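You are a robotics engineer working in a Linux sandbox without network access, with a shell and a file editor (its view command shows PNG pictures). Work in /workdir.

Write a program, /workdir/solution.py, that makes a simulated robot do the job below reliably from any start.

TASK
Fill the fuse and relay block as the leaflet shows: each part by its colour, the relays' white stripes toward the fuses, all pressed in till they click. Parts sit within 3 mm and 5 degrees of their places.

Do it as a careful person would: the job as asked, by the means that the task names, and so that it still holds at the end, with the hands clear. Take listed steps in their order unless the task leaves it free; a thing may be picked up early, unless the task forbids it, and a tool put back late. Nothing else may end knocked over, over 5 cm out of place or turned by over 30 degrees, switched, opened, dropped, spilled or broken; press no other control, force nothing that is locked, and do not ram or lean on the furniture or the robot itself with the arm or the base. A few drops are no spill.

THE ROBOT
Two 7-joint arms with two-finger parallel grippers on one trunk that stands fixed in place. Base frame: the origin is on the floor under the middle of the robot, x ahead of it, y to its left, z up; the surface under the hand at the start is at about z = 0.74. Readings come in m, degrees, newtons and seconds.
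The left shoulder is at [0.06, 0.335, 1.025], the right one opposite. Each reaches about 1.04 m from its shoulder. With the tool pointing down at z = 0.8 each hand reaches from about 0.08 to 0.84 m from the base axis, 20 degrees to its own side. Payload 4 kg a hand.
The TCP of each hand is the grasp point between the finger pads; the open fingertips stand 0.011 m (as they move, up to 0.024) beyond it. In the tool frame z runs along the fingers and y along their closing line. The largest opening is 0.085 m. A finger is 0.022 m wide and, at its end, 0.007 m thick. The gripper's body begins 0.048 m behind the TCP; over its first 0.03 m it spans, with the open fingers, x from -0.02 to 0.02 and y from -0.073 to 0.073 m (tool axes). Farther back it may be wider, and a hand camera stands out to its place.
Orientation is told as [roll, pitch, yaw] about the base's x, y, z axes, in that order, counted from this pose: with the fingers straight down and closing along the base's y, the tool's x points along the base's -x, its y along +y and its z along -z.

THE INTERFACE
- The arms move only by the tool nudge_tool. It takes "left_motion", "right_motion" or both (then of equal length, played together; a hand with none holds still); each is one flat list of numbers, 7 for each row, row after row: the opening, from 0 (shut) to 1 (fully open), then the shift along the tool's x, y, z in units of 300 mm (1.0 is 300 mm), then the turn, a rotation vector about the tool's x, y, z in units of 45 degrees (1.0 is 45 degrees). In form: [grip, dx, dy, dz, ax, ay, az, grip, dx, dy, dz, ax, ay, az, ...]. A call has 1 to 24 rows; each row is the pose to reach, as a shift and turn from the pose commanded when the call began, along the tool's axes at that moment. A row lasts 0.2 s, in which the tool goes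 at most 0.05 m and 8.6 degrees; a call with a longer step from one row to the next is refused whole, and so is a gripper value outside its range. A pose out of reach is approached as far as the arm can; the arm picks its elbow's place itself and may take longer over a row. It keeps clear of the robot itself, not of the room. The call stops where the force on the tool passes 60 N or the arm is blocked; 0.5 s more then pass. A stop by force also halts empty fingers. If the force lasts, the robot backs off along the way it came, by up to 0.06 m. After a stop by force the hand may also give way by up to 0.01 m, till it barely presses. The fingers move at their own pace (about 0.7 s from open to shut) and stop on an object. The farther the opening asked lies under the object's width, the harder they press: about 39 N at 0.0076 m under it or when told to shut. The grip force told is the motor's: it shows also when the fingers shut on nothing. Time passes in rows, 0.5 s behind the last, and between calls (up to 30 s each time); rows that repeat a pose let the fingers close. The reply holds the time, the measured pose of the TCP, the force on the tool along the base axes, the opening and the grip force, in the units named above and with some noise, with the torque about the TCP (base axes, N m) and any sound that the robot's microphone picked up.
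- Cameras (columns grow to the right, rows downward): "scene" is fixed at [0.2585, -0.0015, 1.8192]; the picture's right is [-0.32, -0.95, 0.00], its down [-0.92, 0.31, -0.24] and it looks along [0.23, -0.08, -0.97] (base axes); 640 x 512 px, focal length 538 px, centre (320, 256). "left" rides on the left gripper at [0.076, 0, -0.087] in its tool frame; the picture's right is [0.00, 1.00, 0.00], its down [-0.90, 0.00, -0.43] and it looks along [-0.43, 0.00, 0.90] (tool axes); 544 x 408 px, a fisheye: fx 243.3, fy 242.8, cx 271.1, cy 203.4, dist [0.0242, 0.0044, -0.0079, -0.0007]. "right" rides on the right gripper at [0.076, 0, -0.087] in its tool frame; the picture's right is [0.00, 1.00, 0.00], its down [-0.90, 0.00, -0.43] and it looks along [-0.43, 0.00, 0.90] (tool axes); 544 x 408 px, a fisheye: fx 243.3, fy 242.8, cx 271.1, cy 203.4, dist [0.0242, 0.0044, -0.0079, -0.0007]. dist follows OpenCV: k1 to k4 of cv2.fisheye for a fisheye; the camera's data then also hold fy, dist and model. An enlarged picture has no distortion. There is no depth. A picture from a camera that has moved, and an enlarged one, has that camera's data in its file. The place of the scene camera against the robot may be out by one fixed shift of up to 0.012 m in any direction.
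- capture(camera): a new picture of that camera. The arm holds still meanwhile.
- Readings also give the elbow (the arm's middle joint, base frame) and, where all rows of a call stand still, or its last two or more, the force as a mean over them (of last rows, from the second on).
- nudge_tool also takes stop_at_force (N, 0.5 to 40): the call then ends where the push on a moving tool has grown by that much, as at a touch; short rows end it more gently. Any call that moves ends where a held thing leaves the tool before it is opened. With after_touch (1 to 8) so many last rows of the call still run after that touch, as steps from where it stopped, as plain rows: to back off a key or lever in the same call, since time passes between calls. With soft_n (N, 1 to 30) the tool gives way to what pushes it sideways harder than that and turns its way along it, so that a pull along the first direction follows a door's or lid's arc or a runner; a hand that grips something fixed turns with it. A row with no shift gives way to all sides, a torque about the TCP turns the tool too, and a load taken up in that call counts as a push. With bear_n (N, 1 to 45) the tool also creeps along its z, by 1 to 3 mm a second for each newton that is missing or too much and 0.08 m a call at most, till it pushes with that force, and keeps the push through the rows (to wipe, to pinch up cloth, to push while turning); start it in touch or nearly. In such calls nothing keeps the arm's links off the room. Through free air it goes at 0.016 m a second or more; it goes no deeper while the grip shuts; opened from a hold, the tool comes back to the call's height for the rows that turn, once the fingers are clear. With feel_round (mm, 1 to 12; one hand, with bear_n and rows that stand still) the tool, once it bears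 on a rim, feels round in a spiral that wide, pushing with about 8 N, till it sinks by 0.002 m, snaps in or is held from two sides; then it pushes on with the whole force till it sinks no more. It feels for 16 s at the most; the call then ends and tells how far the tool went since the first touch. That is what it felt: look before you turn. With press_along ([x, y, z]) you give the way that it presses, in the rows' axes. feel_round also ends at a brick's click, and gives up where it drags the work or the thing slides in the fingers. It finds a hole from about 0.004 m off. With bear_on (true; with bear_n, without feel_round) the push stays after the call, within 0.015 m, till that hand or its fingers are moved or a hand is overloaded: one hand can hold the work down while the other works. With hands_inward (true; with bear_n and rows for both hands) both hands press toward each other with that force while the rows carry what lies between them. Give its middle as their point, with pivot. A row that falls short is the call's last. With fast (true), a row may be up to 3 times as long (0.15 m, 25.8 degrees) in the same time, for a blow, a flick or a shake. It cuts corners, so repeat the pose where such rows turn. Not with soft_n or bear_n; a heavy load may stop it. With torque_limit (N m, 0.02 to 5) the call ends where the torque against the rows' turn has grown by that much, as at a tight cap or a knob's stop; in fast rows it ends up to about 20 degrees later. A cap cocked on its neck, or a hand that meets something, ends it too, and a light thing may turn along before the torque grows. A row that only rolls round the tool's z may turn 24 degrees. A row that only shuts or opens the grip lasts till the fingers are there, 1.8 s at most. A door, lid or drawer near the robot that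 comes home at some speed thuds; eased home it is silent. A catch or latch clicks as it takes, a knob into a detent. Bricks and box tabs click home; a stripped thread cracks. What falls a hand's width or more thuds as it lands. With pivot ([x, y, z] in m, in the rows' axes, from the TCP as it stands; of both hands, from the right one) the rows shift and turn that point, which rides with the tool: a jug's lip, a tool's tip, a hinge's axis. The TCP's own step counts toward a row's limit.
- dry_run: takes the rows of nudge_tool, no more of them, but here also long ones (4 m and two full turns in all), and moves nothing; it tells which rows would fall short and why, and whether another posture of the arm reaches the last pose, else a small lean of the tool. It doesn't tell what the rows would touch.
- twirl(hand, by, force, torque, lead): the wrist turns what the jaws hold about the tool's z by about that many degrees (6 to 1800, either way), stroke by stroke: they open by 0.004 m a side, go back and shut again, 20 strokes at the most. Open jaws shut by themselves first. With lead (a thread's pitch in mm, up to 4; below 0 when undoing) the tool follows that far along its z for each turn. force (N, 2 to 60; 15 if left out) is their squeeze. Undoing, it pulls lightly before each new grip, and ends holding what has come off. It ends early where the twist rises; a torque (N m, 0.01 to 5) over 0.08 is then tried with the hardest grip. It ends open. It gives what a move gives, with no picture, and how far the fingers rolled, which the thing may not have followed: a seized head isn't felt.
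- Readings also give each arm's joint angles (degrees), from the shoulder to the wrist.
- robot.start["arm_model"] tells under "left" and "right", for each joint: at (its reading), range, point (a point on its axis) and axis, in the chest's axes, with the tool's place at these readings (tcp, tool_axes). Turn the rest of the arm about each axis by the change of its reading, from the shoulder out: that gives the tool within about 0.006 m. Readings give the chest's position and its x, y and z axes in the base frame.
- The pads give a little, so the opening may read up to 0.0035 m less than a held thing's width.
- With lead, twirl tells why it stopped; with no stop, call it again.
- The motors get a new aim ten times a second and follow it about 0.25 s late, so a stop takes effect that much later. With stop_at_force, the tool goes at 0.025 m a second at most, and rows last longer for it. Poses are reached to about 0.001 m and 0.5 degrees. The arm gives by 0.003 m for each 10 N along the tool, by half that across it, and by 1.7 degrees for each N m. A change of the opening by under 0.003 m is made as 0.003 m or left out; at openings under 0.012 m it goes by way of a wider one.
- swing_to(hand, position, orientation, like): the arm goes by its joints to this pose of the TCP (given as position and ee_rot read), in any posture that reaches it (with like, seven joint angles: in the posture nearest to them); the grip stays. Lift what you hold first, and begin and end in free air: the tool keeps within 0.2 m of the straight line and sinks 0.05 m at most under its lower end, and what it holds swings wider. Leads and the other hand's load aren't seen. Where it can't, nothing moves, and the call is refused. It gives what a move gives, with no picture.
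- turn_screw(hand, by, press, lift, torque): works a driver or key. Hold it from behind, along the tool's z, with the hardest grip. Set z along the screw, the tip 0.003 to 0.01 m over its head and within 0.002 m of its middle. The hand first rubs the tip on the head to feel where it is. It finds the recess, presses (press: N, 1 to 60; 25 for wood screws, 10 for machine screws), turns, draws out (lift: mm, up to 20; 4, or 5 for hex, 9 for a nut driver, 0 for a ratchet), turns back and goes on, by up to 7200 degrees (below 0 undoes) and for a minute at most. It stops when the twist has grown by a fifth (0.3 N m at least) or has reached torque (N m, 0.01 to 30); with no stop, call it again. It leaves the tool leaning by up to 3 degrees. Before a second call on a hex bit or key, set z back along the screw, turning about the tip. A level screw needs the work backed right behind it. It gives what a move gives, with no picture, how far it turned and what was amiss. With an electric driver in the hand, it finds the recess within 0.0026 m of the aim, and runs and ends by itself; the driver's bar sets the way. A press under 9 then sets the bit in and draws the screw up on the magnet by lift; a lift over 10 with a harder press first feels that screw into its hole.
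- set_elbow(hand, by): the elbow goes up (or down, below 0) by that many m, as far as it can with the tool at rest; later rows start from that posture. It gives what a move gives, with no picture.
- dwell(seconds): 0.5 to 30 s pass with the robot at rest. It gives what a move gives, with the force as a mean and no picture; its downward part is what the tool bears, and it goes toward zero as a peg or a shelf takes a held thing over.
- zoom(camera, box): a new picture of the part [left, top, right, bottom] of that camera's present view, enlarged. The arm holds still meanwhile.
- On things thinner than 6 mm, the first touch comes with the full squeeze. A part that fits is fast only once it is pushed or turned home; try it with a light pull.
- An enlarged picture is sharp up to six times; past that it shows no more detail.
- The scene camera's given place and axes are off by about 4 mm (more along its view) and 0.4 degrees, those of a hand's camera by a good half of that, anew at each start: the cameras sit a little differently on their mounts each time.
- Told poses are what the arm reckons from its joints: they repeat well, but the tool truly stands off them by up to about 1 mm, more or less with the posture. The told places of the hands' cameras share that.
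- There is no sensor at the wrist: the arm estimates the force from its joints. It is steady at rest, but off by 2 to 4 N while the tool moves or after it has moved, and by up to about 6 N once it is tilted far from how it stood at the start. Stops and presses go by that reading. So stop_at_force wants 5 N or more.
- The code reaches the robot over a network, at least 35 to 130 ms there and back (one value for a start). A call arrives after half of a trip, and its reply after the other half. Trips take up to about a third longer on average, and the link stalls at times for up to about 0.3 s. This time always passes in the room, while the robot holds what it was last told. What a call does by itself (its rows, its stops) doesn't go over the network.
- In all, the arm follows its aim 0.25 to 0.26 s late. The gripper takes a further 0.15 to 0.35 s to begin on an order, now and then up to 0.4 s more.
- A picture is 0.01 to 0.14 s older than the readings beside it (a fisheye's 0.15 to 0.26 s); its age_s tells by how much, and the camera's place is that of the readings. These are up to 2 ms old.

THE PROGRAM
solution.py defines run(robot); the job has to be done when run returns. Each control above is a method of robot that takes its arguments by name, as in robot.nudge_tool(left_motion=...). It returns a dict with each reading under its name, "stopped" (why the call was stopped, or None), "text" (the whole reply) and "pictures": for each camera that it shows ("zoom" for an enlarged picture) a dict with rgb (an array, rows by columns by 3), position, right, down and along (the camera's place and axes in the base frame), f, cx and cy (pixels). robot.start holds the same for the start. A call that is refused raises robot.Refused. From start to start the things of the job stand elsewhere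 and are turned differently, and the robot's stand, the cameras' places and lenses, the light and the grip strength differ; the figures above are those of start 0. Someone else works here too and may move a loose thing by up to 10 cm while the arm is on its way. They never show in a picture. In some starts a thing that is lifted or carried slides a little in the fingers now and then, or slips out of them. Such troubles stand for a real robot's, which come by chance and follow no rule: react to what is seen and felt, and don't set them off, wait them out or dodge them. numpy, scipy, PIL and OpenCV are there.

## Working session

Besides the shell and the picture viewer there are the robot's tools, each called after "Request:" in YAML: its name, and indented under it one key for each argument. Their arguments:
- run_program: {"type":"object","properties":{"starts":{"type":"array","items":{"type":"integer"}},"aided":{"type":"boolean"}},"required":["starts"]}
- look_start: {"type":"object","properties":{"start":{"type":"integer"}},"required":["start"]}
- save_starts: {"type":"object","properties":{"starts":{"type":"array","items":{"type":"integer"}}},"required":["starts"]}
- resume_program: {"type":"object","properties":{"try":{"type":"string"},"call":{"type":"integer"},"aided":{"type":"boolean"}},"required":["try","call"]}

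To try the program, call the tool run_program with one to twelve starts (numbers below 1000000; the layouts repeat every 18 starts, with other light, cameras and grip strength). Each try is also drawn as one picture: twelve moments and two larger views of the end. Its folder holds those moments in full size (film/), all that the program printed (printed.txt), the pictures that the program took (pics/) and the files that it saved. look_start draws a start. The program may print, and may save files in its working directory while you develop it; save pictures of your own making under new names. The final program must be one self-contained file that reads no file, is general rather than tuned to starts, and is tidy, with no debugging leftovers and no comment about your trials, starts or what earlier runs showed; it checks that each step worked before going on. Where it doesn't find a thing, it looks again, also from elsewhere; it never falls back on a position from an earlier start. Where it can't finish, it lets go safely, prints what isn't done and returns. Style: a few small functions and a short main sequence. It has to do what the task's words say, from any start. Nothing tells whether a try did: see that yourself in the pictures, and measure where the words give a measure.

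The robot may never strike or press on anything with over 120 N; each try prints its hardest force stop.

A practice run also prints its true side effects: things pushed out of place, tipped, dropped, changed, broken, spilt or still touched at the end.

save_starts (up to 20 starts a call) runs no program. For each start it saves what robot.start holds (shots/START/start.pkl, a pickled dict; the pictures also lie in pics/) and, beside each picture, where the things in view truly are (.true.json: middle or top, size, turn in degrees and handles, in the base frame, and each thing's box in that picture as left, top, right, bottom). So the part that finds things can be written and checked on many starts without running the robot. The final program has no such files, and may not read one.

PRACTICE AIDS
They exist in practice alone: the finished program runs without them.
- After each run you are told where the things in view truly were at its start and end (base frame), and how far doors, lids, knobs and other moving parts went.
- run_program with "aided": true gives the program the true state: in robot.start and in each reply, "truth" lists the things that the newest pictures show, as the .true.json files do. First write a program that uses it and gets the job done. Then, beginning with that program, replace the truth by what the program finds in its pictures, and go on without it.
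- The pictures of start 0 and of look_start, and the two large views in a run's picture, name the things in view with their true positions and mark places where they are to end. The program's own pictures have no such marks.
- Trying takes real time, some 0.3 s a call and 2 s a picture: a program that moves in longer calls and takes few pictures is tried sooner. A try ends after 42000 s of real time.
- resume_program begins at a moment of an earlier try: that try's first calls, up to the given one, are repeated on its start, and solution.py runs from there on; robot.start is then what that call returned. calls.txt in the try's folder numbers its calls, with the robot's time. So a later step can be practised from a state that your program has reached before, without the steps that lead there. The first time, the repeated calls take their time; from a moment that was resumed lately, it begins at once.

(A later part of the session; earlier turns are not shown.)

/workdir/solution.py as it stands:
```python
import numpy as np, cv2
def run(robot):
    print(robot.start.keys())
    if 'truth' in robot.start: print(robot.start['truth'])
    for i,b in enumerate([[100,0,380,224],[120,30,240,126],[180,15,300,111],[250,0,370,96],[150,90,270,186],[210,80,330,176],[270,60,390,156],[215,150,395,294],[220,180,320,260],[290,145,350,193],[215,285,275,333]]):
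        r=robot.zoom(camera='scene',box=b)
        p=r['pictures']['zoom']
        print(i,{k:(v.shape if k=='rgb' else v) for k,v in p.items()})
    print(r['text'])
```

View /workdir/pics/z0.png

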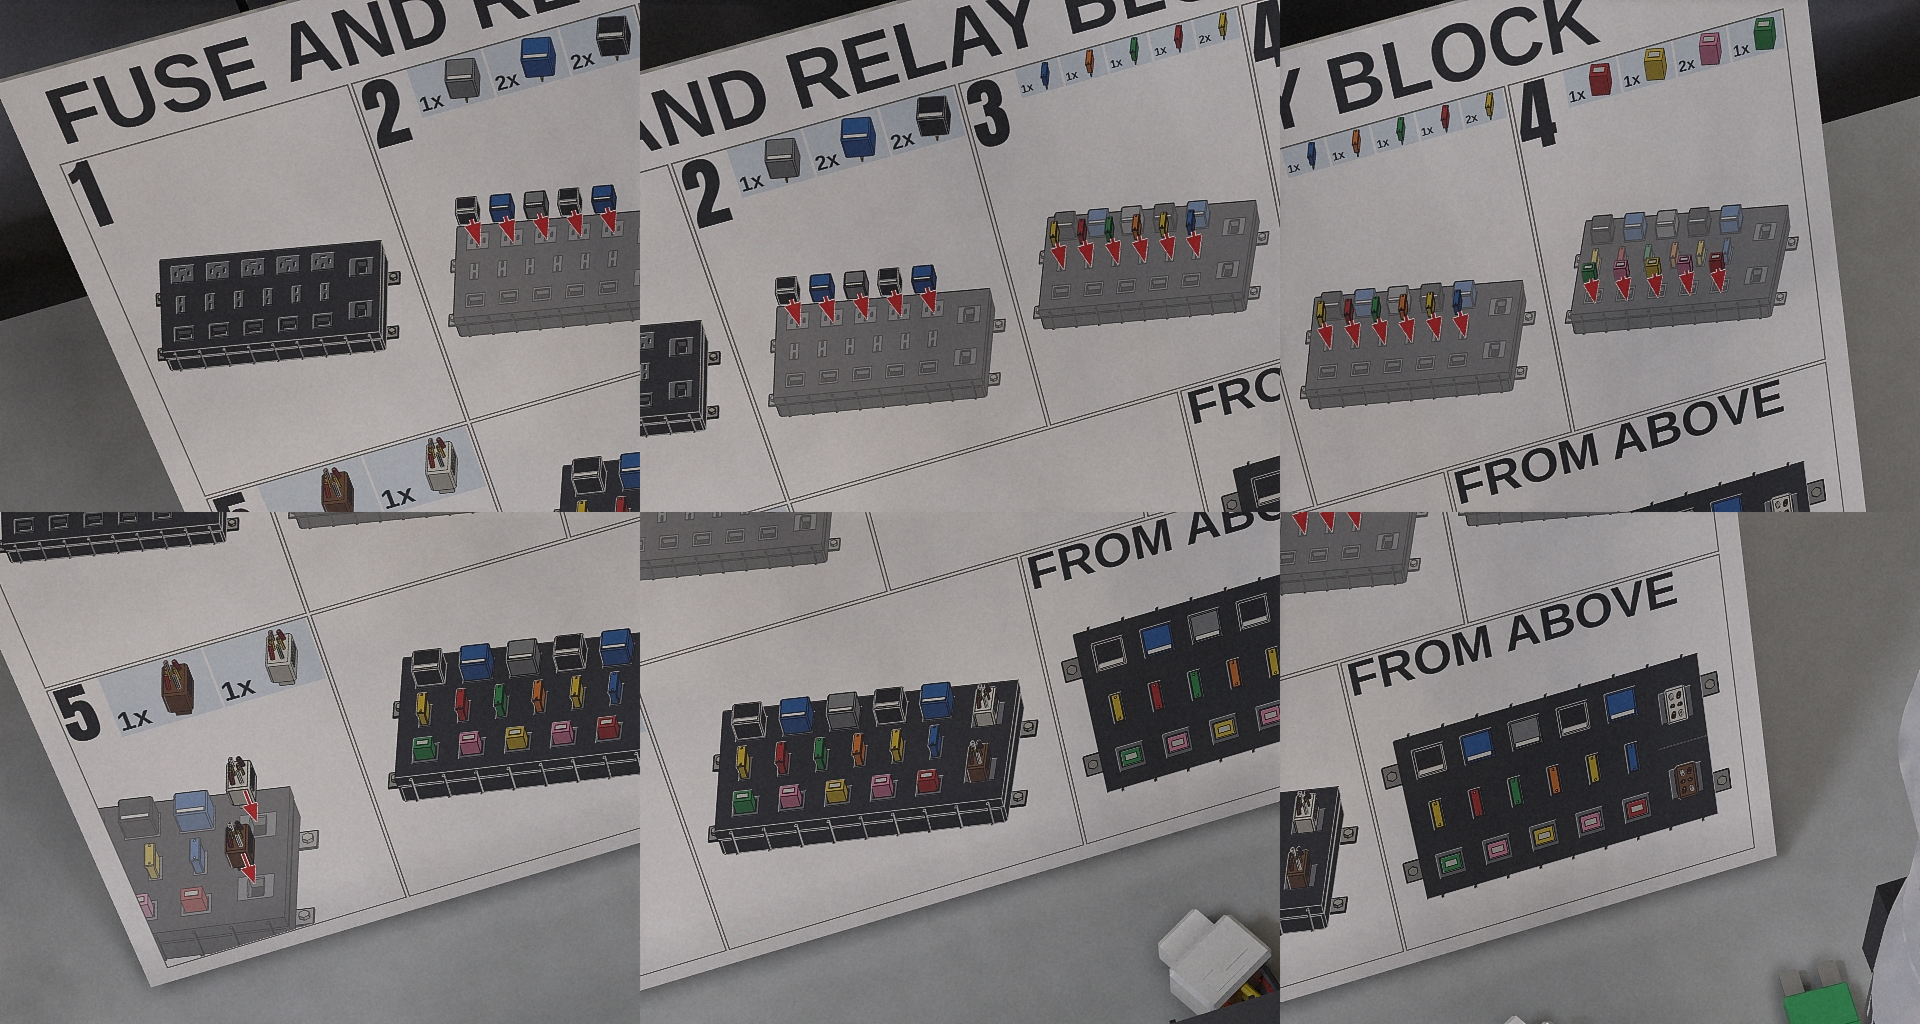

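View /workdir/pics/z1.png

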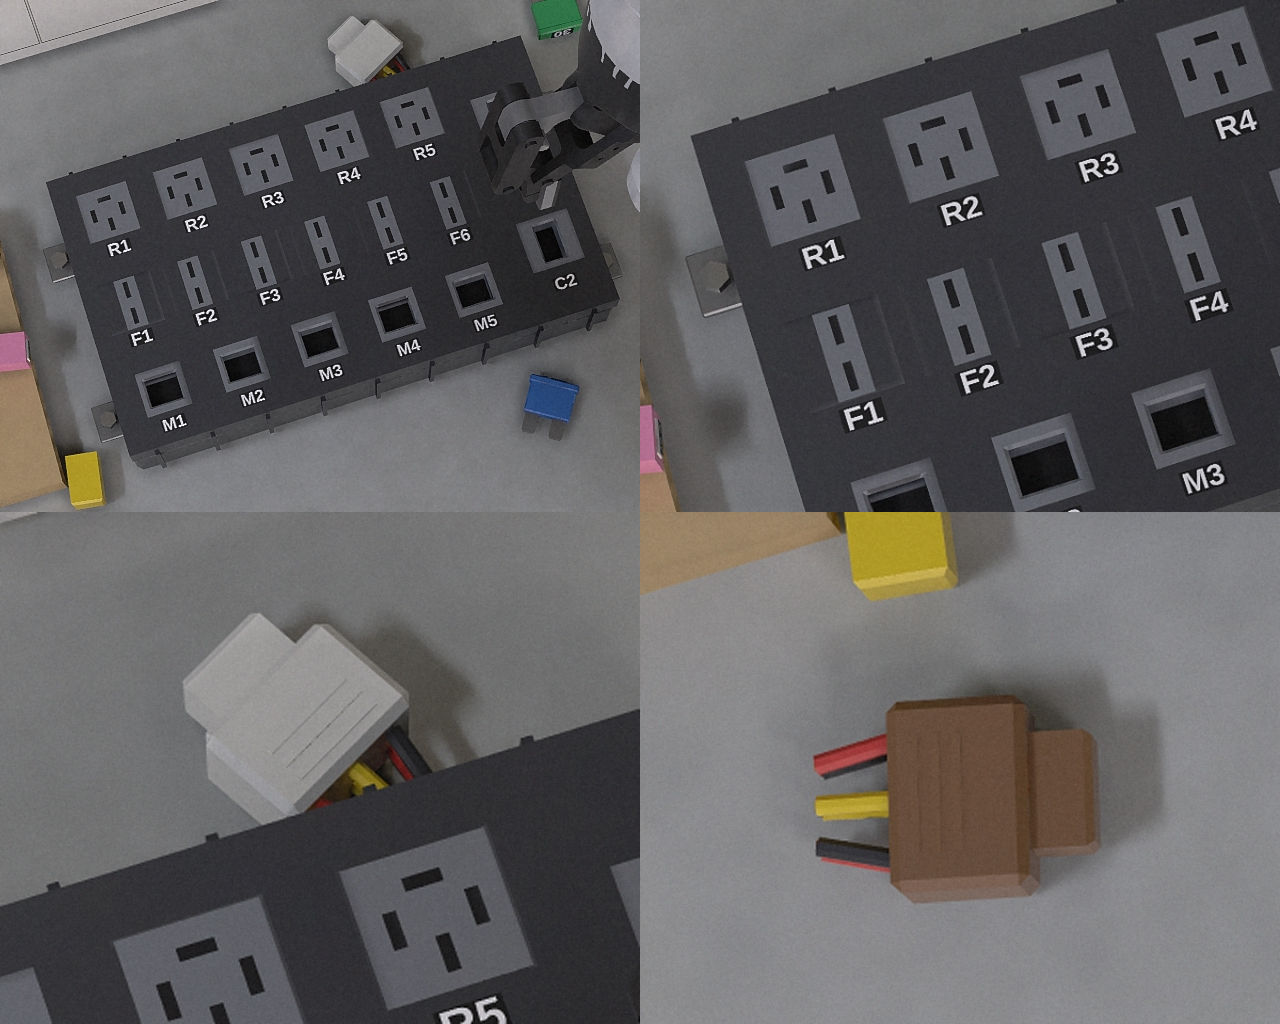

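```bash
cd /workdir; python3 -c "
import json,collections
for s in range(18):
    d={}
    for c in ['scene','left','right']:
        for t in json.load(open(f'shots/{s}/pics/000_{c}.true.json'))['things']:
            d[(t['name'],tuple(t['centre']))]=t
    print('---',s,len(d))
    for t in d.values():
        print('  %-22s'%t['name'],t['centre'],t['yaw'],t['tilt'],t['foot_top_z'], [ (k,v) for k,v in t.items() if k not in ('name','centre','yaw','tilt','foot_top_z','size','box')])
" > truth.txt; head -120 truth.txt; awk '{print $1,$2,$3}' truth.txt | sort | uniq -c | sort -rn | head -30
```

```text
--- 0 16
  black cube relay       [0.549, 0.368, 0.754] -132.0 90 [0.74, 0.768] []
  blue cube relay        [0.711, 0.345, 0.754] -122.0 90 [0.74, 0.768] []
  grey cube relay        [0.591, 0.19, 0.766] -91.0 0 [0.747, 0.785] []
  black cube relay       [0.647, 0.189, 0.766] -91.0 0 [0.747, 0.785] []
  blue cube relay        [0.646, 0.133, 0.766] -91.0 0 [0.747, 0.785] []
  yellow blade fuse      [0.536, -0.387, 0.763] -84.0 0 [0.746, 0.78] []
  red blade fuse         [0.726, -0.437, 0.744] -136.0 90 [0.74, 0.749] []
  green blade fuse       [0.697, -0.26, 0.744] -3.0 90 [0.74, 0.749] []
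  orange blade fuse      [0.542, -0.442, 0.763] -84.0 0 [0.746, 0.78] []
  yellow blade fuse      [0.674, -0.367, 0.744] -1.0 90 [0.74, 0.749] []
  blue blade fuse        [0.46, -0.171, 0.744] 147.0 90 [0.74, 0.749] []
  green cartridge fuse   [0.501, -0.434, 0.765] 162.0 90 [0.758, 0.773] []
  pink cartridge fuse    [0.586, 0.118, 0.765] -12.0 90 [0.758, 0.773] []
  yellow cartridge fuse  [0.503, 0.095, 0.747] 81.0 90 [0.74, 0.755] []
  pink cartridge fuse    [0.438, -0.294, 0.747] 46.0 90 [0.74, 0.755] []
  red cartridge fuse     [0.479, -0.37, 0.765] 1.0 90 [0.758, 0.773] []
--- 1 16
  black cube relay       [0.586, 0.529, 0.754] -157.0 90 [0.74, 0.768] []
  blue cube relay        [0.768, 0.446, 0.754] 61.0 90 [0.74, 0.768] []
  grey cube relay        [0.562, 0.42, 0.766] -91.0 0 [0.747, 0.785] []
  black cube relay       [0.685, 0.409, 0.754] 124.0 90 [0.74, 0.768] []
  blue cube relay        [0.617, 0.363, 0.766] -91.0 0 [0.747, 0.785] []
  yellow blade fuse      [0.547, -0.156, 0.763] -90.0 0 [0.746, 0.78] []
  red blade fuse         [0.798, -0.213, 0.744] -53.0 90 [0.74, 0.749] []
  green blade fuse       [0.703, -0.055, 0.744] -156.0 90 [0.74, 0.749] []
  orange blade fuse      [0.487, -0.328, 0.744] -69.0 90 [0.74, 0.749] []
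  yellow blade fuse      [0.827, -0.147, 0.744] 25.0 90 [0.74, 0.749] []
  blue blade fuse        [0.547, -0.1, 0.763] -90.0 0 [0.746, 0.78] []
  green cartridge fuse   [0.487, -0.269, 0.747] -176.0 90 [0.74, 0.755] []
  pink cartridge fuse    [0.548, 0.339, 0.765] -34.0 90 [0.758, 0.773] []
  yellow cartridge fuse  [0.511, 0.348, 0.765] 16.0 90 [0.758, 0.773] []
  pink cartridge fuse    [0.472, -0.115, 0.765] 147.0 90 [0.758, 0.773] []
  red cartridge fuse     [0.491, -0.156, 0.772] -90.0 0 [0.758, 0.787] []
--- 2 16
  black cube relay       [0.585, 0.411, 0.766] -90.0 0 [0.747, 0.785] []
  blue cube relay        [0.809, 0.366, 0.754] 178.0 90 [0.74, 0.768] []
  grey cube relay        [0.585, 0.355, 0.766] -90.0 0 [0.747, 0.785] []
  black cube relay       [0.733, 0.359, 0.754] -57.0 90 [0.74, 0.768] []
  blue cube relay        [0.713, 0.29, 0.754] -112.0 90 [0.74, 0.768] []
  yellow blade fuse      [0.604, -0.203, 0.763] -96.0 0 [0.746, 0.78] []
  red blade fuse         [0.654, -0.264, 0.763] -96.0 0 [0.746, 0.78] []
  green blade fuse       [0.665, -0.153, 0.763] -96.0 0 [0.746, 0.78] []
  orange blade fuse      [0.596, -0.38, 0.744] -85.0 90 [0.74, 0.749] []
  yellow blade fuse      [0.66, -0.209, 0.763] -96.0 0 [0.746, 0.78] []
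  blue blade fuse        [0.609, -0.147, 0.763] -96.0 0 [0.746, 0.78] []
  green cartridge fuse   [0.5, -0.331, 0.747] -4.0 90 [0.74, 0.755] []
  pink cartridge fuse    [0.621, 0.277, 0.765] 163.0 90 [0.758, 0.773] []
  yellow cartridge fuse  [0.493, 0.245, 0.749] -103.0 90 [0.74, 0.758] []
  pink cartridge fuse    [0.546, -0.131, 0.765] -46.0 90 [0.758, 0.773] []
  red cartridge fuse     [0.456, -0.179, 0.747] -33.0 90 [0.74, 0.755] []
--- 3 16
  black cube relay       [0.522, 0.507, 0.754] 129.0 90 [0.74, 0.768] []
  blue cube relay        [0.724, 0.469, 0.754] 159.0 90 [0.74, 0.768] []
  grey cube relay        [0.585, 0.355, 0.766] -90.0 0 [0.747, 0.785] []
  black cube relay       [0.776, 0.353, 0.754] -28.0 90 [0.74, 0.768] []
  blue cube relay        [0.705, 0.251, 0.754] 160.0 90 [0.74, 0.768] []
  yellow blade fuse      [0.516, -0.193, 0.763] -86.0 0 [0.746, 0.78] []
  red blade fuse         [0.805, -0.161, 0.744] 143.0 90 [0.74, 0.749] []
  green blade fuse       [0.69, -0.101, 0.744] -71.0 90 [0.74, 0.749] []
  orange blade fuse      [0.676, -0.346, 0.744] -173.0 90 [0.74, 0.749] []
  yellow blade fuse      [0.702, -0.188, 0.744] 103.0 90 [0.74, 0.749] []
  blue blade fuse        [0.484, -0.091, 0.744] -44.0 90 [0.74, 0.749] []
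  green cartridge fuse   [0.402, -0.261, 0.747] -152.0 90 [0.74, 0.755] []
  pink cartridge fuse    [0.626, 0.307, 0.765] -78.0 90 [0.758, 0.773] []
  yellow cartridge fuse  [0.503, 0.325, 0.765] -24.0 90 [0.758, 0.773] []
  pink cartridge fuse    [0.407, -0.158, 0.749] 137.0 90 [0.74, 0.758] []
  red cartridge fuse     [0.419, -0.196, 0.749] -142.0 90 [0.74, 0.758] []
--- 4 16
  black cube relay       [0.604, 0.339, 0.766] -84.0 0 [0.747, 0.785] []
  blue cube relay        [0.681, 0.443, 0.754] 120.0 90 [0.74, 0.768] []
  grey cube relay        [0.609, 0.283, 0.766] -84.0 0 [0.747, 0.785] []
  black cube relay       [0.745, 0.262, 0.754] 146.0 90 [0.74, 0.768] []
  blue cube relay        [0.771, 0.199, 0.754] -52.0 90 [0.74, 0.768] []
  yellow blade fuse      [0.635, -0.265, 0.763] -90.0 0 [0.746, 0.78] []
  red blade fuse         [0.772, -0.34, 0.744] 171.0 90 [0.74, 0.749] []
  green blade fuse       [0.683, -0.161, 0.745] 108.0 82 [0.738, 0.752] []
  orange blade fuse      [0.502, -0.311, 0.744] 64.0 90 [0.74, 0.749] []
  yellow blade fuse      [0.881, -0.221, 0.744] 22.0 90 [0.74, 0.749] []
  blue blade fuse        [0.644, -0.159, 0.744] 132.0 90 [0.74, 0.749] []
  green cartridge fuse   [0.582, -0.381, 0.747] -180.0 90 [0.74, 0.755] []
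  pink cartridge fuse    [0.642, 0.243, 0.765] -86.0 90 [0.758, 0.773] []
  yellow cartridge fuse  [0.489, 0.195, 0.747] 157.0 90 [0.74, 0.755] []
  pink cartridge fuse    [0.546, -0.162, 0.747] 144.0 90 [0.74, 0.755] []
  red cartridge fuse     [0.519, -0.29, 0.75] -102.0 90 [0.74, 0.76] []
--- 5 16
  black cube relay       [0.573, 0.384, 0.766] -86.0 0 [0.747, 0.785] []
  blue cube relay        [0.629, 0.387, 0.766] -86.0 0 [0.747, 0.785] []
  grey cube relay        [0.577, 0.328, 0.766] -86.0 0 [0.747, 0.785] []
  black cube relay       [0.633, 0.331, 0.766] -86.0 0 [0.747, 0.785] []
  blue cube relay        [0.636, 0.275, 0.766] -86.0 0 [0.747, 0.785] []
  yellow blade fuse      [0.585, -0.265, 0.763] -90.0 0 [0.746, 0.78] []
  red blade fuse         [0.737, -0.389, 0.744] -74.0 90 [0.74, 0.749] []
  green blade fuse       [0.641, -0.209, 0.763] -90.0 0 [0.746, 0.78] []
  orange blade fuse      [0.585, -0.321, 0.763] -90.0 0 [0.746, 0.78] []
  yellow blade fuse      [0.684, -0.145, 0.744] -92.0 90 [0.74, 0.749] []
  blue blade fuse        [0.601, -0.146, 0.744] 24.0 90 [0.74, 0.749] []
  green cartridge fuse   [0.444, -0.325, 0.747] 164.0 90 [0.74, 0.755] []
  pink cartridge fuse    [0.587, 0.186, 0.747] 89.0 90 [0.74, 0.755] []
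  yellow cartridge fuse  [0.451, 0.162, 0.747] -154.0 90 [0.74, 0.755] []
  pink cartridge fuse    [0.486, -0.16, 0.747] -60.0 90 [0.74, 0.755] []
  red cartridge fuse     [0.467, -0.235, 0.747] 71.0 90 [0.74, 0.755] []
--- 6 16
  black cube relay       [0.462, 0.342, 0.754] -99.0 90 [0.74, 0.768] []
  blue cube relay        [0.706, 0.228, 0.754] -97.0 90 [0.74, 0.768] []
  grey cube relay        [0.585, 0.205, 0.766] -90.0 0 [0.747, 0.785] []
  black cube relay       [0.641, 0.205, 0.766] -90.0 0 [0.747, 0.785] []
  blue cube relay        [0.698, 0.056, 0.754] -172.0 90 [0.74, 0.768] []
  yellow blade fuse      [0.585, -0.365, 0.763] -90.0 0 [0.746, 0.78] []
  red blade fuse         [0.661, -0.505, 0.744] -1.0 90 [0.74, 0.749] []
  green blade fuse       [0.667, -0.281, 0.763] 56.0 0 [0.746, 0.78] []
  orange blade fuse      [0.517, -0.506, 0.744] 59.0 90 [0.74, 0.749] []
  yellow blade fuse      [0.641, -0.365, 0.763] -90.0 0 [0.746, 0.78] []
  blue blade fuse        [0.585, -0.309, 0.763] -90.0 0 [0.746, 0.78] []
  green cartridge fuse   [0.458, -0.462, 0.747] 110.0 90 [0.74, 0.755] []
  pink cartridge fuse    [0.575, 0.108, 0.756] 1.0 140 [0.74, 0.772] []
  yellow cartridge fuse  [0.522, 0.17, 0.765] -98.0 90 [0.758, 0.773] []
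  pink cartridge fuse    [0.486, -0.253, 0.747] 117.0 90 [0.74, 0.755] []
  red cartridge fuse     [0.451, -0.362, 0.747] -94.0 90 [0.74, 0.755] []
--- 7 16
     36 yellow blade fuse
     36 pink cartridge fuse
     36 blue cube relay
     36 black cube relay
     18 yellow cartridge fuse
     18 red cartridge fuse
     18 red blade fuse
     18 orange blade fuse
     18 grey cube relay
     18 green cartridge fuse
     18 green blade fuse
     18 blue blade fuse
      1 --- 9 16
      1 --- 8 16
      1 --- 7 16
      1 --- 6 16
      1 --- 5 16
      1 --- 4 16
      1 --- 3 16
      1 --- 2 16
      1 --- 17 16
      1 --- 16 16
      1 --- 15 16
      1 --- 14 16
      1 --- 13 16
      1 --- 12 16
      1 --- 11 16
      1 --- 10 16
      1 --- 1 16
      1 --- 0 16
```

```bash
cd /workdir; python3 -c "
import json,collections
xs=[]
for s in range(18):
    d={}
    for c in ['scene','left','right']:
        for t in json.load(open(f'shots/{s}/pics/000_{c}.true.json'))['things']:
            d[(t['name'],tuple(t['centre']))]=t
    for t in d.values():
        xs.append(t['centre'])
        k=t['name'].split()[1]
        z=t['foot_top_z']
        norm={'cube':[[0.74,0.768],[0.747,0.785]],'blade':[[0.74,0.749],[0.746,0.78]],'cartridge':[[0.74,0.755],[0.758,0.773]]}[k]
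        if z not in norm or t['tilt'] not in (0,90): print(s,'%-22s'%t['name'],t['centre'],t['yaw'],t['tilt'],z)
import numpy as np
print(np.min(xs,0),np.max(xs,0))
"
python3 -c "
import pickle
for s in range(18):
    d=pickle.load(open(f'/workdir/shots/{s}/start.pkl','rb'))
    p=d['pictures']
    print(s,d['left_position'],d['right_position'],d['left_ee_rot'],d['chest position'],p['scene']['position'],p['scene']['f'],p['left']['f'],p['right']['f'],p['left']['rgb'].shape, p['left'].get('model'))
"
```

```text
1 red cartridge fuse     [0.491, -0.156, 0.772] -90.0 0 [0.758, 0.787]
2 yellow cartridge fuse  [0.493, 0.245, 0.749] -103.0 90 [0.74, 0.758]
3 pink cartridge fuse    [0.407, -0.158, 0.749] 137.0 90 [0.74, 0.758]
3 red cartridge fuse     [0.419, -0.196, 0.749] -142.0 90 [0.74, 0.758]
4 green blade fuse       [0.683, -0.161, 0.745] 108.0 82 [0.738, 0.752]
4 red cartridge fuse     [0.519, -0.29, 0.75] -102.0 90 [0.74, 0.76]
6 pink cartridge fuse    [0.575, 0.108, 0.756] 1.0 140 [0.74, 0.772]
7 green cartridge fuse   [0.544, -0.378, 0.749] 103.0 90 [0.74, 0.758]
7 pink cartridge fuse    [0.606, 0.231, 0.772] -80.0 0 [0.758, 0.787]
9 pink cartridge fuse    [0.612, 0.199, 0.749] -134.0 90 [0.74, 0.758]
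10 pink cartridge fuse    [0.553, 0.101, 0.749] -169.0 90 [0.74, 0.758]
11 yellow cartridge fuse  [0.51, 0.323, 0.749] -175.0 90 [0.74, 0.758]
12 green cartridge fuse   [0.374, -0.305, 0.754] -85.0 180 [0.74, 0.769]
13 pink cartridge fuse    [0.524, -0.263, 0.754] 167.0 180 [0.74, 0.769]
14 green cartridge fuse   [0.529, -0.326, 0.754] -79.0 180 [0.74, 0.769]
14 pink cartridge fuse    [0.533, -0.244, 0.758] -114.0 125 [0.74, 0.775]
14 red cartridge fuse     [0.574, -0.262, 0.772] -86.0 0 [0.758, 0.787]
15 pink cartridge fuse    [0.559, -0.144, 0.749] 93.0 83 [0.74, 0.758]
16 pink cartridge fuse    [0.536, 0.187, 0.758] 123.0 69 [0.742, 0.774]
16 yellow cartridge fuse  [0.403, 0.231, 0.749] 163.0 90 [0.74, 0.758]
17 green cartridge fuse   [0.509, -0.318, 0.749] -158.0 90 [0.74, 0.758]
17 yellow cartridge fuse  [0.491, 0.265, 0.749] -164.0 90 [0.74, 0.758]
[ 0.374 -0.534  0.744] [0.881 0.529 0.772]
0 [0.4231, 0.1796, 1.0661] [0.5038, -0.2035, 1.0295] [0.0, 0.0, 0.0] [-0.0, 0.0, 1.0249] [ 2.5850e-01 -1.5000e-03  1.8192e+00] 537.9 243.3 243.3 (408, 544, 3) fisheye
1 [0.3998, 0.483, 1.1026] [0.3741, 0.0371, 1.0311] [0.0, 0.0, 0.0] [0.0001, -0.0, 1.0249] [ 0.1254 -0.0306  2.1885] 703.4 243.3 243.3 (408, 544, 3) fisheye
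2 [0.4311, 0.3316, 1.0856] [0.3751, -0.0302, 1.0761] [0.0, -0.2, 0.0] [0.0001, 0.0001, 1.0247] [ 0.2841 -0.4426  1.6636] 491.0 243.3 243.3 (408, 544, 3) fisheye
3 [0.5139, 0.4408, 1.0187] [0.3737, -0.0432, 1.0421] [0.0, 0.0, 0.0] [-0.0, -0.0002, 1.0248] [-0.0618  1.1792  2.0622] 703.4 243.3 243.3 (408, 544, 3) fisheye
4 [0.4633, 0.4238, 1.0546] [0.3755, -0.0248, 1.0343] [0.0, -0.1, -0.2] [-0.0, 0.0001, 1.0248] [ 0.3969 -0.6412  1.5395] 513.0 243.3 243.3 (408, 544, 3) fisheye
5 [0.4746, 0.2656, 1.0674] [0.4519, -0.0845, 1.0822] [0.1, 0.0, 0.0] [-0.0, 0.0, 1.0249] [-0.0402 -1.2245  1.8883] 703.4 243.3 243.3 (408, 544, 3) fisheye
6 [0.4234, 0.1796, 1.0617] [0.4943, -0.2253, 1.0068] [0.0, 0.0, 0.0] [0.0001, 0.0001, 1.0249] [-0.2623 -0.7786  2.3034] 703.4 243.3 243.3 (408, 544, 3) fisheye
7 [0.5259, 0.3569, 1.0363] [0.4567, -0.0559, 0.9968] [0.0, 0.0, 0.0] [-0.0001, 0.0001, 1.0246] [ 0.0887 -0.78    1.8422] 703.4 243.3 243.3 (408, 544, 3) fisheye
8 [0.4806, 0.2533, 1.0544] [0.5083, -0.1921, 1.0314] [0.0, -0.1, -0.1] [0.0001, -0.0002, 1.0248] [ 0.2449 -0.9159  1.0826] 693.7 243.3 243.3 (408, 544, 3) fisheye
9 [0.4004, 0.227, 1.0927] [0.4447, -0.1166, 1.0445] [0.0, 0.0, 0.0] [0.0003, -0.0001, 1.0247] [ 0.3165 -1.0588  1.5417] 703.4 243.3 243.3 (408, 544, 3) fisheye
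10 [0.4361, 0.1457, 1.0775] [0.4369, -0.1429, 1.0686] [0.0, 0.0, 0.0] [-0.0, 0.0, 1.0248] [0.3419 0.6854 1.3788] 547.9 243.3 243.3 (408, 544, 3) fisheye
11 [0.4662, 0.3956, 1.0859] [0.5338, -0.1014, 1.0259] [0.0, 0.0, -0.1] [-0.0002, -0.0001, 1.0247] [-0.0184 -0.8502  2.2093] 703.4 243.3 243.3 (408, 544, 3) fisheye
12 [0.4643, 0.2829, 1.1023] [0.517, -0.1657, 1.0065] [0.0, 0.0, 0.0] [0.0001, 0.0001, 1.0249] [0.1216 0.8199 1.1017] 606.4 243.3 243.3 (408, 544, 3) fisheye
13 [0.4176, 0.1932, 1.0711] [0.4226, -0.1814, 1.0671] [0.0, -0.1, -0.1] [0.0, -0.0, 1.0251] [ 0.2466 -0.7861  1.4669] 487.1 243.3 243.3 (408, 544, 3) fisheye
14 [0.4497, 0.3061, 1.0417] [0.5172, -0.1681, 1.0124] [0.1, -0.1, 0.1] [-0.0002, 0.0, 1.0249] [-0.1313 -0.7886  2.2339] 703.4 243.3 243.3 (408, 544, 3) fisheye
15 [0.53, 0.4594, 1.0094] [0.3749, -0.03, 1.0527] [0.0, 0.0, -0.1] [-0.0002, -0.0, 1.0248] [0.1082 0.6444 1.4611] 581.6 243.3 243.3 (408, 544, 3) fisheye
16 [0.4898, 0.2356, 1.0011] [0.428, -0.1681, 1.0578] [0.1, -0.1, 0.0] [0.0002, -0.0, 1.0249] [ 0.1435 -0.6405  1.4032] 627.8 243.3 243.3 (408, 544, 3) fisheye
17 [0.5255, 0.3707, 1.0794] [0.3749, -0.027, 1.0958] [0.0, 0.0, 0.0] [-0.0001, -0.0, 1.025] [0.0456 0.7395 1.4018] 541.8 243.3 243.3 (408, 544, 3) fisheye
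```

```bash
mkdir -p /workdir/dev; cd /workdir; cat > dev/base0.py <<'EOF'
import numpy as np, cv2, pickle, time
from scipy.spatial.transform import Rotation as Rot
DOWN = np.diag([-1., 1., -1.])
def rot(rpy): return Rot.from_euler('xyz', rpy, degrees=True).as_matrix() @ DOWN
def rpy(R): return Rot.from_matrix(R @ DOWN).as_euler('xyz', degrees=True)
class Arm:
    def __init__(s, robot, name):
        s.robot, s.name, s.grip = robot, name, 1.0
        s.take(robot.start)
    def take(s, r):
        s.r = r
        s.p = np.array(r[s.name + '_position']); s.R = rot(r[s.name + '_ee_rot'])
        s.q = r[s.name + '_joint angles']; s.f = np.array(r[s.name + '_contact_force']); s.w = r[s.name + '_grip_width']
        return r
    def rows(s, rows, **kw):
        return s.take(s.robot.nudge_tool(**{s.name + '_motion': [float(v) for r in rows for v in r]}, **kw))
    def go(s, p, R=None, grip=None, step=0.04, **kw):
        R = s.R if R is None else R
        if grip is not None: s.grip = grip
        while True:
            d = s.R.T @ (np.array(p) - s.p); a = np.degrees(Rot.from_matrix(s.R.T @ R).as_rotvec())
            n = int(max(1, np.ceil(np.linalg.norm(d) / step), np.ceil(np.linalg.norm(a) / 8)))
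            r = s.rows([[s.grip, *(d * k / n / .3), *(a * k / n / 45)] for k in range(1, min(n, 24) + 1)], **kw)
            if n <= 24 or r['stopped']: return r
    def swing(s, p, R, like=None):
        kw = {} if like is None else {'like': list(like)}
        return s.take(s.robot.swing_to(hand=s.name, position=[float(v) for v in p], orientation=[float(v) for v in rpy(R)], **kw))
def project(c, P):
    P = np.atleast_2d(P) - c['position']
    x, y, z = P @ c['right'], P @ c['down'], P @ c['along']
    if c.get('model') == 'fisheye':
        r = np.hypot(x, y) + 1e-12; t = np.arctan2(r, z); k = c['dist']
        td = t * (1 + k[0] * t**2 + k[1] * t**4 + k[2] * t**6 + k[3] * t**8)
        return np.stack([c['cx'] + c['f'] * td * x / r, c['cy'] + c['fy'] * td * y / r], 1)
    return np.stack([c['cx'] + c['f'] * x / z, c['cy'] + c['f'] * y / z], 1)
def zoom_at(robot, cam, c, P, half):
    u, v = project(c, P)[0]
    h, w = c['rgb'].shape[:2]
    b = [u - half, v - half * h / w, u + half, v + half * h / w]
    return robot.zoom(camera=cam, box=[int(round(x)) for x in b])['pictures']['zoom']
EOF
cat dev/base0.py > solution.py; cat >> solution.py <<'EOF'
def run(robot):
    L, R = Arm(robot, 'left'), Arm(robot, 'right')
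    t=time.time()
    r = L.go([0.35, 0.45, 1.05]); print(r['text'], list(r['pictures']), time.time()-t)
    r = R.go([0.55, -0.02, 1.0], rot([0,-20,0])); print(r['text'], time.time()-t)
    c = robot.capture(camera='right')['pictures']['right']; print(time.time()-t)
    z = robot.zoom(camera='right', box=[136,130,408,334])['pictures']['zoom']; print({k:(v.shape if k=='rgb' else v) for k,v in z.items()}, time.time()-t)
    z = robot.zoom(camera='right', box=[300,100,400,200])['pictures']['zoom']; print({k:(v.shape if k=='rgb' else v) for k,v in z.items()}, time.time()-t)
    print({k:(v.shape if k=='rgb' else v) for k,v in c.items()})
    print(robot.dry_run(right_motion=[1,0,0,0,0,0,-2])['text'], time.time()-t)
    print(robot.dry_run(right_motion=[1,0,0,0,0,0,2]))
    print([m for m in dir(robot) if not m.startswith('_')])
EOF
```

```text
(no output)
```

Request:
run_program:
  starts: [0]
  aided: true

```text
start 0: the program ran to its end; ended at 5 s after 7 calls; force stops 0; side effects: none; picture: runs/004_start0/film.png
truly, at the start (base frame, m): black cube relay middle [0.549, 0.368, 0.754], turned -132.0 degrees; blue cube relay middle [0.711, 0.345, 0.754], turned -122.0 degrees; grey cube relay middle [0.591, 0.19, 0.766], turned -91.0 degrees; black cube relay middle [0.647, 0.189, 0.766], turned -91.0 degrees; blue cube relay middle [0.646, 0.133, 0.766], turned -91.0 degrees; yellow blade fuse middle [0.536, -0.387, 0.763], turned -84.0 degrees; red blade fuse middle [0.726, -0.437, 0.744], turned -136.0 degrees; green blade fuse middle [0.697, -0.26, 0.744], turned -3.0 degrees; orange blade fuse middle [0.542, -0.442, 0.763], turned -84.0 degrees; yellow blade fuse middle [0.674, -0.367, 0.744], turned -1.0 degrees; blue blade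 fuse middle [0.46, -0.171, 0.744], turned 147.0 degrees; green cartridge fuse middle [0.501, -0.434, 0.765], turned 162.0 degrees; pink cartridge fuse middle [0.586, 0.118, 0.765], turned -12.0 degrees; yellow cartridge fuse middle [0.503, 0.095, 0.747], turned 81.0 degrees; pink cartridge fuse middle [0.438, -0.294, 0.747], turned 46.0 degrees; red cartridge fuse middle [0.479, -0.37, 0.765], turned 1.0 degrees
truly, at the end (base frame, m): black cube relay middle [0.549, 0.368, 0.754], turned -132.0 degrees; blue cube relay middle [0.711, 0.345, 0.754], turned -122.0 degrees; grey cube relay middle [0.591, 0.19, 0.766], turned -91.0 degrees; black cube relay middle [0.647, 0.189, 0.766], turned -91.0 degrees; blue cube relay middle [0.646, 0.133, 0.766], turned -91.0 degrees; yellow blade fuse middle [0.536, -0.387, 0.763], turned -84.0 degrees; red blade fuse middle [0.726, -0.437, 0.744], turned -136.0 degrees; green blade fuse middle [0.697, -0.26, 0.744], turned -3.0 degrees; orange blade fuse middle [0.542, -0.442, 0.763], turned -84.0 degrees; yellow blade fuse middle [0.674, -0.367, 0.744], turned -1.0 degrees; blue blade fuse middle [0.46, -0.171, 0.744], turned 147.0 degrees; green cartridge fuse middle [0.501, -0.434, 0.765], turned 162.0 degrees; pink cartridge fuse middle [0.586, 0.118, 0.765], turned -12.0 degrees; yellow cartridge fuse middle [0.503, 0.095, 0.747], turned 81.0 degrees; pink cartridge fuse middle [0.438, -0.294, 0.747], turned 46.0 degrees; red cartridge fuse middle [0.479, -0.37, 0.765], turned 1.0 degrees
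ery row is in reach', 'every row is in reach': '', 'truth': [{'name': 'black cube relay', 'centre': [0.549, 0.368, 0.754], 'size': [0.028, 0.028, 0.038], 'yaw': -132.0, 'tilt': 90, 'foot_top_z': [0.74, 0.768]}, {'name': 'blue cube relay', 'centre': [0.711, 0.345, 0.754], 'size': [0.028, 0.028, 0.038], 'yaw': -122.0, 'tilt': 90, 'foot_top_z': [0.74, 0.768]}, {'name': 'grey cube relay', 'centre': [0.591, 0.19, 0.766], 'size': [0.028, 0.028, 0.038], 'yaw': -91.0, 'tilt': 0, 'foot_top_z': [0.747, 0.785]}, {'name': 'black cube relay', 'centre': [0.647, 0.189, 0.766], 'size': [0.028, 0.028, 0.038], 'yaw': -91.0, 'tilt': 0, 'foot_top_z': [0.747, 0.785]}, {'name': 'blue cube relay', 'centre': [0.646, 0.133, 0.766], 'size': [0.028, 0.028, 0.038], 'yaw': -91.0, 'tilt': 0, 'foot_top_z': [0.747, 0.785]}, {'name': 'yellow blade fuse', 'centre': [0.536, -0.387, 0.763], 'size': [0.009, 0.028, 0.034], 'yaw': -84.0, 'tilt': 0, 'foot_top_z': [0.746, 0.78]}, {'name': 'red blade fuse', 'centre': [0.726, -0.437, 0.744], 'size': [0.009, 0.028, 0.034], 'yaw': -136.0, 'tilt': 90, 'foot_top_z': [0.74, 0.749]}, {'name': 'green blade fuse', 'centre': [0.697, -0.26, 0.744], 'size': [0.009, 0.028, 0.034], 'yaw': -3.0, 'tilt': 90, 'foot_top_z': [0.74, 0.749]}, {'name': 'orange blade fuse', 'centre': [0.542, -0.442, 0.763], 'size': [0.009, 0.028, 0.034], 'yaw': -84.0, 'tilt': 0, 'foot_top_z': [0.746, 0.78]}, {'name': 'yellow blade fuse', 'centre': [0.674, -0.367, 0.744], 'size': [0.009, 0.028, 0.034], 'yaw': -1.0, 'tilt': 90, 'foot_top_z': [0.74, 0.749]}, {'name': 'blue blade fuse', 'centre': [0.46, -0.171, 0.744], 'size': [0.009, 0.028, 0.034], 'yaw': 147.0, 'tilt': 90, 'foot_top_z': [0.74, 0.749]}, {'name': 'green cartridge fuse', 'centre': [0.501, -0.434, 0.765], 'size': [0.018, 0.015, 0.029], 'yaw':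 162.0, 'tilt': 90, 'foot_top_z': [0.758, 0.773]}, {'name': 'pink cartridge fuse', 'centre': [0.586, 0.118, 0.765], 'size': [0.018, 0.015, 0.029], 'yaw': -12.0, 'tilt': 90, 'foot_top_z': [0.758, 0.773]}, {'name': 'yellow cartridge fuse', 'centre': [0.503, 0.095, 0.747], 'size': [0.018, 0.015, 0.029], 'yaw': 81.0, 'tilt': 90, 'foot_top_z': [0.74, 0.755]}, {'name': 'pink cartridge fuse', 'centre': [0.438, -0.294, 0.747], 'size': [0.018, 0.015, 0.029], 'yaw': 46.0, 'tilt': 90, 'foot_top_z': [0.74, 0.755]}, {'name': 'red cartridge fuse', 'centre': [0.479, -0.37, 0.765], 'size': [0.018, 0.015, 0.029], 'yaw': 1.0, 'tilt': 90, 'foot_top_z': [0.758, 0.773]}], 'pictures': {}}
['Refused', 'start']
```

```bash
cd /workdir; cut -c1-600 runs/004_start0/printed.txt; ls runs/004_start0/pics; cat runs/004_start0/calls.txt | cut -c1-200; python3 -c "
import cv2,glob,numpy as np
f=sorted(glob.glob('runs/004_start0/pics/*.png'))[3:]
print(f)
a=[cv2.imread(x) for x in f]
print([x.shape for x in a])
cv2.imwrite('pics/z0.png',np.hstack([cv2.copyMakeBorder(x,0,544-x.shape[0],0,0,0) for x in a[-3:]]))
"
```

```text
time: 3.4
left_position: [0.3498, 0.4502, 1.0505]
left_ee_rot: [-0.1, 0.0, 0.1]
left_contact_force: [-1.1, -1.5, -1.0]
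left_torque: [0.17, -0.05, 0.07]
left_grip_width: 0.0851
left_finger_force: 0.0
left_joint angles: [-92.0, 22.9, -92.9, 102.7, 23.2, 79.4, 174.4]
left_elbow: [0.042, 0.487, 1.4149]
right_position: [0.5038, -0.203, 1.0296]
right_ee_rot: [0.0, 0.0, 0.0]
right_contact_force: [-0.3, 0.0, -0.9]
right_torque: [0.0, -0.11, 0.05]
right_grip_width: 0.0851
right_finger_force: 0.1
right_joint angles: [-17.1, 31.6, -55.5, 80.9, 26.0, 80.9, 141.5]
right_elbow: [0.2638, -0.4012, 1.3858]
left joints allow a turn about the tool's z of: [50.0, -360.0]
chest position: [-0.0, 0.0, 1.0249]
chest axes: [[1.0, 0.0001, 0.0], [-0.0001, 1.0, 0.0001], [0.0, -0.0001, 1.0]] [] 1.8504037857055664
time: 5.0
left_position: [0.3496, 0.4499, 1.0502]
left_ee_rot: [0.0, 0.0, 0.0]
left_contact_force: [-2.2, -0.6, -1.2]
left_torque: [-0.04, -0.3, -0.04]
left_grip_width: 0.0851
left_finger_force: 0.1
left_joint angles: [-92.0, 22.7, -92.8, 102.8, 23.2, 79.4, 174.4]
left_elbow: [0.0429, 0.486, 1.4149]
right_position: [0.5501, -0.0192, 0.9996]
right_ee_rot: [-0.1, -19.6, -0.1]
right_contact_force: [0.0, 0.2, -2.5]
right_torque: [0.08, -0.32, 0.17]
right_grip_width: 0.0851
right_finger_force: 0.1
right_joint angles: [12.8, 35.5, -45.5, 79.9, 44.0, 66.1, 114.2]
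right_elbow: [0.2971, -0.2839, 1.37]
right joints allow a turn about the tool's z of: [360.0, -70.0]
chest position: [-0.0, 0.0, 1.0249]
chest axes: [[1.0, 0.0, 0.0], [0.0, 1.0, 0.0], [0.0, 0.0, 1.0]] 2.7328109741210938
3.4585044384002686
{'position': array([ 0.449, -0.02 ,  1.056]), 'right': array([ 6.e-04,  1.e+00, -1.e-04]), 'down': array([ 7.039e-01, -3.000e-04,  7.103e-01]), 'along': array([ 7.103e-01, -5.000e-04, -7.039e-01]), 'f': 393.1, 'cx': 269.6, 'cy': 208.9, 'age_s': 0.23, 'rgb': (544, 544, 3)} 4.001889705657959
{'position': array([ 0.4491, -0.0202,  1.056 ]), 'right': array([8.e-04, 1.e+00, 2.e-04]), 'down': array([ 7.036e-01, -7.000e-04,  7.106e-01]), 'along': array([ 7.106e-01, -4.000e-04, -7.036e-01]), 'f': 1084.9, 'cx': -129.6, 'cy': 550.1, 'age_s': 0.233, 'rgb': (544, 544, 3)} 4.481907844543457
{'position': array([ 0.4491, -0.0198,  1.0558]), 'right': array([ 8.e-04,  1.e+00, -5.e-04]), 'down': array([ 7.046e-01, -2.000e-04,  7.096e-01]), 'along': array([ 0.7096, -0.001 , -0.7046]), 'f': 243.3, 'cx': 271.1, 'cy': 203.4, 'fy': 242.8, 'dist': array([ 0.0242,  0.0044, -0.0079, -0.0007]), 'model': 'fisheye', 'age_s': 0.237, 'rgb': (408, 544, 3)}
right hand would fall short: row 1 (row 1: joint 7 at its end (1 is at the shoulder); short by 0.0 m and 11.0 degrees; another posture of the arm reaches the last pose) 4.701295852661133
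{'stopped': None, 'text': 'every row is in reach', 'every row is in reach': '', 'truth': [{'name': 'black cube relay', 'centre': [0.549, 0.368, 0.754], 'size': [0.028, 0.028, 0.038], 'yaw': -132.0, 'tilt': 90, 'foot_top_z': [0.74, 0.768]}, {'name': 'blue cube relay', 'centre': [0.711, 0.345, 0.754], 'size': [0.028, 0.028, 0.038], 'yaw': -122.0, 'tilt': 90, 'foot_top_z': [0.74, 0.768]}, {'name': 'grey cube relay', 'centre': [0.591, 0.19, 0.766], 'size': [0.028, 0.028, 0.038], 'yaw': -91.0, 'tilt': 0, 'foot_top_z': [0.747, 0.785]}, {'name': 'black cube relay', 'centre': [0.647, 0.189, 0.766], 's
['Refused', 'start']
000_left.json
000_left.png
000_right.json
000_right.png
000_scene.json
000_scene.png
003_right.json
003_right.png
005_zoom.json
005_zoom.png
006_zoom.json
006_zoom.png
1 3.4 s nudge_tool
2 5.0 s nudge_tool
3 5.0 s capture
4 5.1 s zoom
5 5.2 s zoom
6 5.2 s dry_run
7 5.3 s dry_run
['runs/004_start0/pics/003_right.png', 'runs/004_start0/pics/005_zoom.png', 'runs/004_start0/pics/006_zoom.png']
[(408, 544, 3), (544, 544, 3), (544, 544, 3)]
```

View /workdir/pics/z0.png

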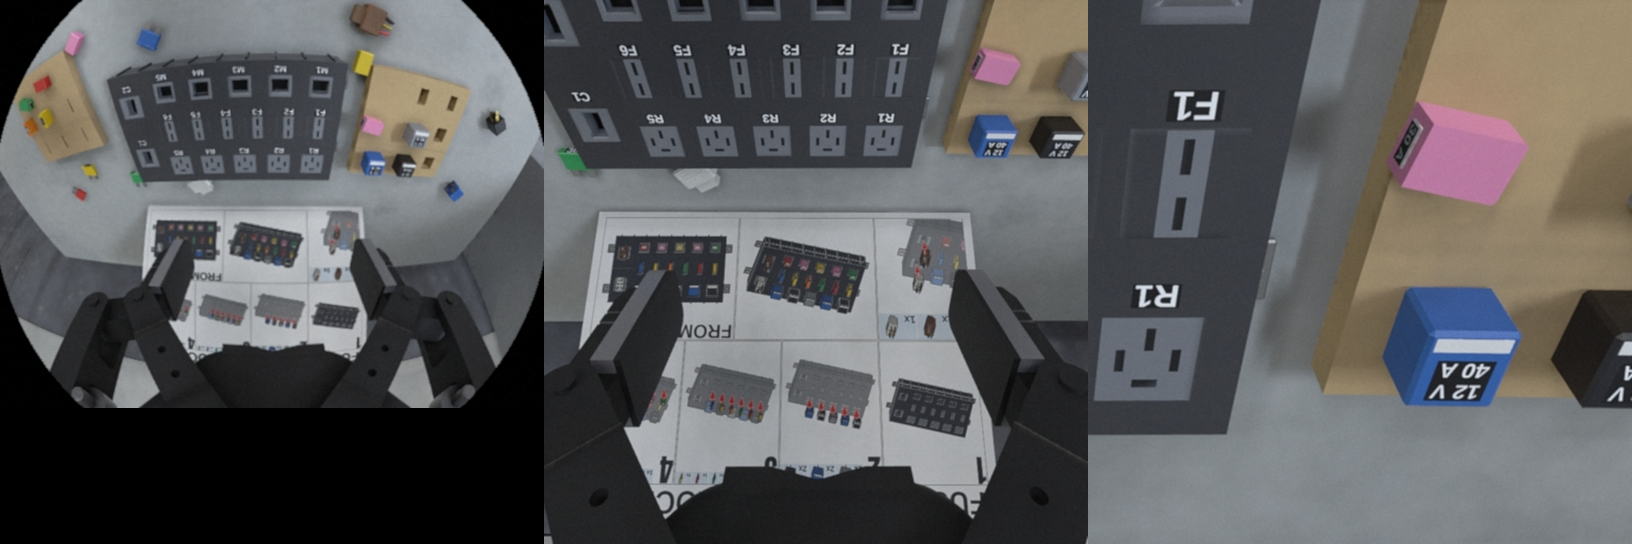

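```bash
cd /workdir; cat > dev/leaf.py <<'EOF'
import pickle, numpy as np, cv2
ref=pickle.load(open('shots/0/start.pkl','rb'))['pictures']['scene']['rgb']
# corners by hand of the 'from above' drawing per start: centre guess
cs={0:(322,108),1:(400,172),2:(430,262),4:(478,248),5:(415,290),6:(385,205),7:(476,195),8:(528,262),9:(462,300),10:(265,185),11:(408,228),12:(258,248),13:(432,262),14:(405,235),15:(298,162),16:(462,255),17:(216,232),3:(285,235)}
out=[]
for s in range(18):
    im=pickle.load(open(f'shots/{s}/start.pkl','rb'))['pictures']['scene']['rgb'][:,:,::-1]
    x,y=cs[s]
    c=cv2.resize(im[y-42:y+42,x-48:x+48],None,fx=3.3,fy=3.3,interpolation=cv2.INTER_CUBIC)
    c=np.clip(c*1.8,0,255).astype('uint8')
    cv2.putText(c,str(s),(5,20),0,.7,(0,255,255),2); out.append(c)
cv2.imwrite('pics/z0.png',np.vstack([np.hstack(out[i:i+6]) for i in (0,6,12)]))
EOF
python3 dev/leaf.py
```

```text
(no output)
```

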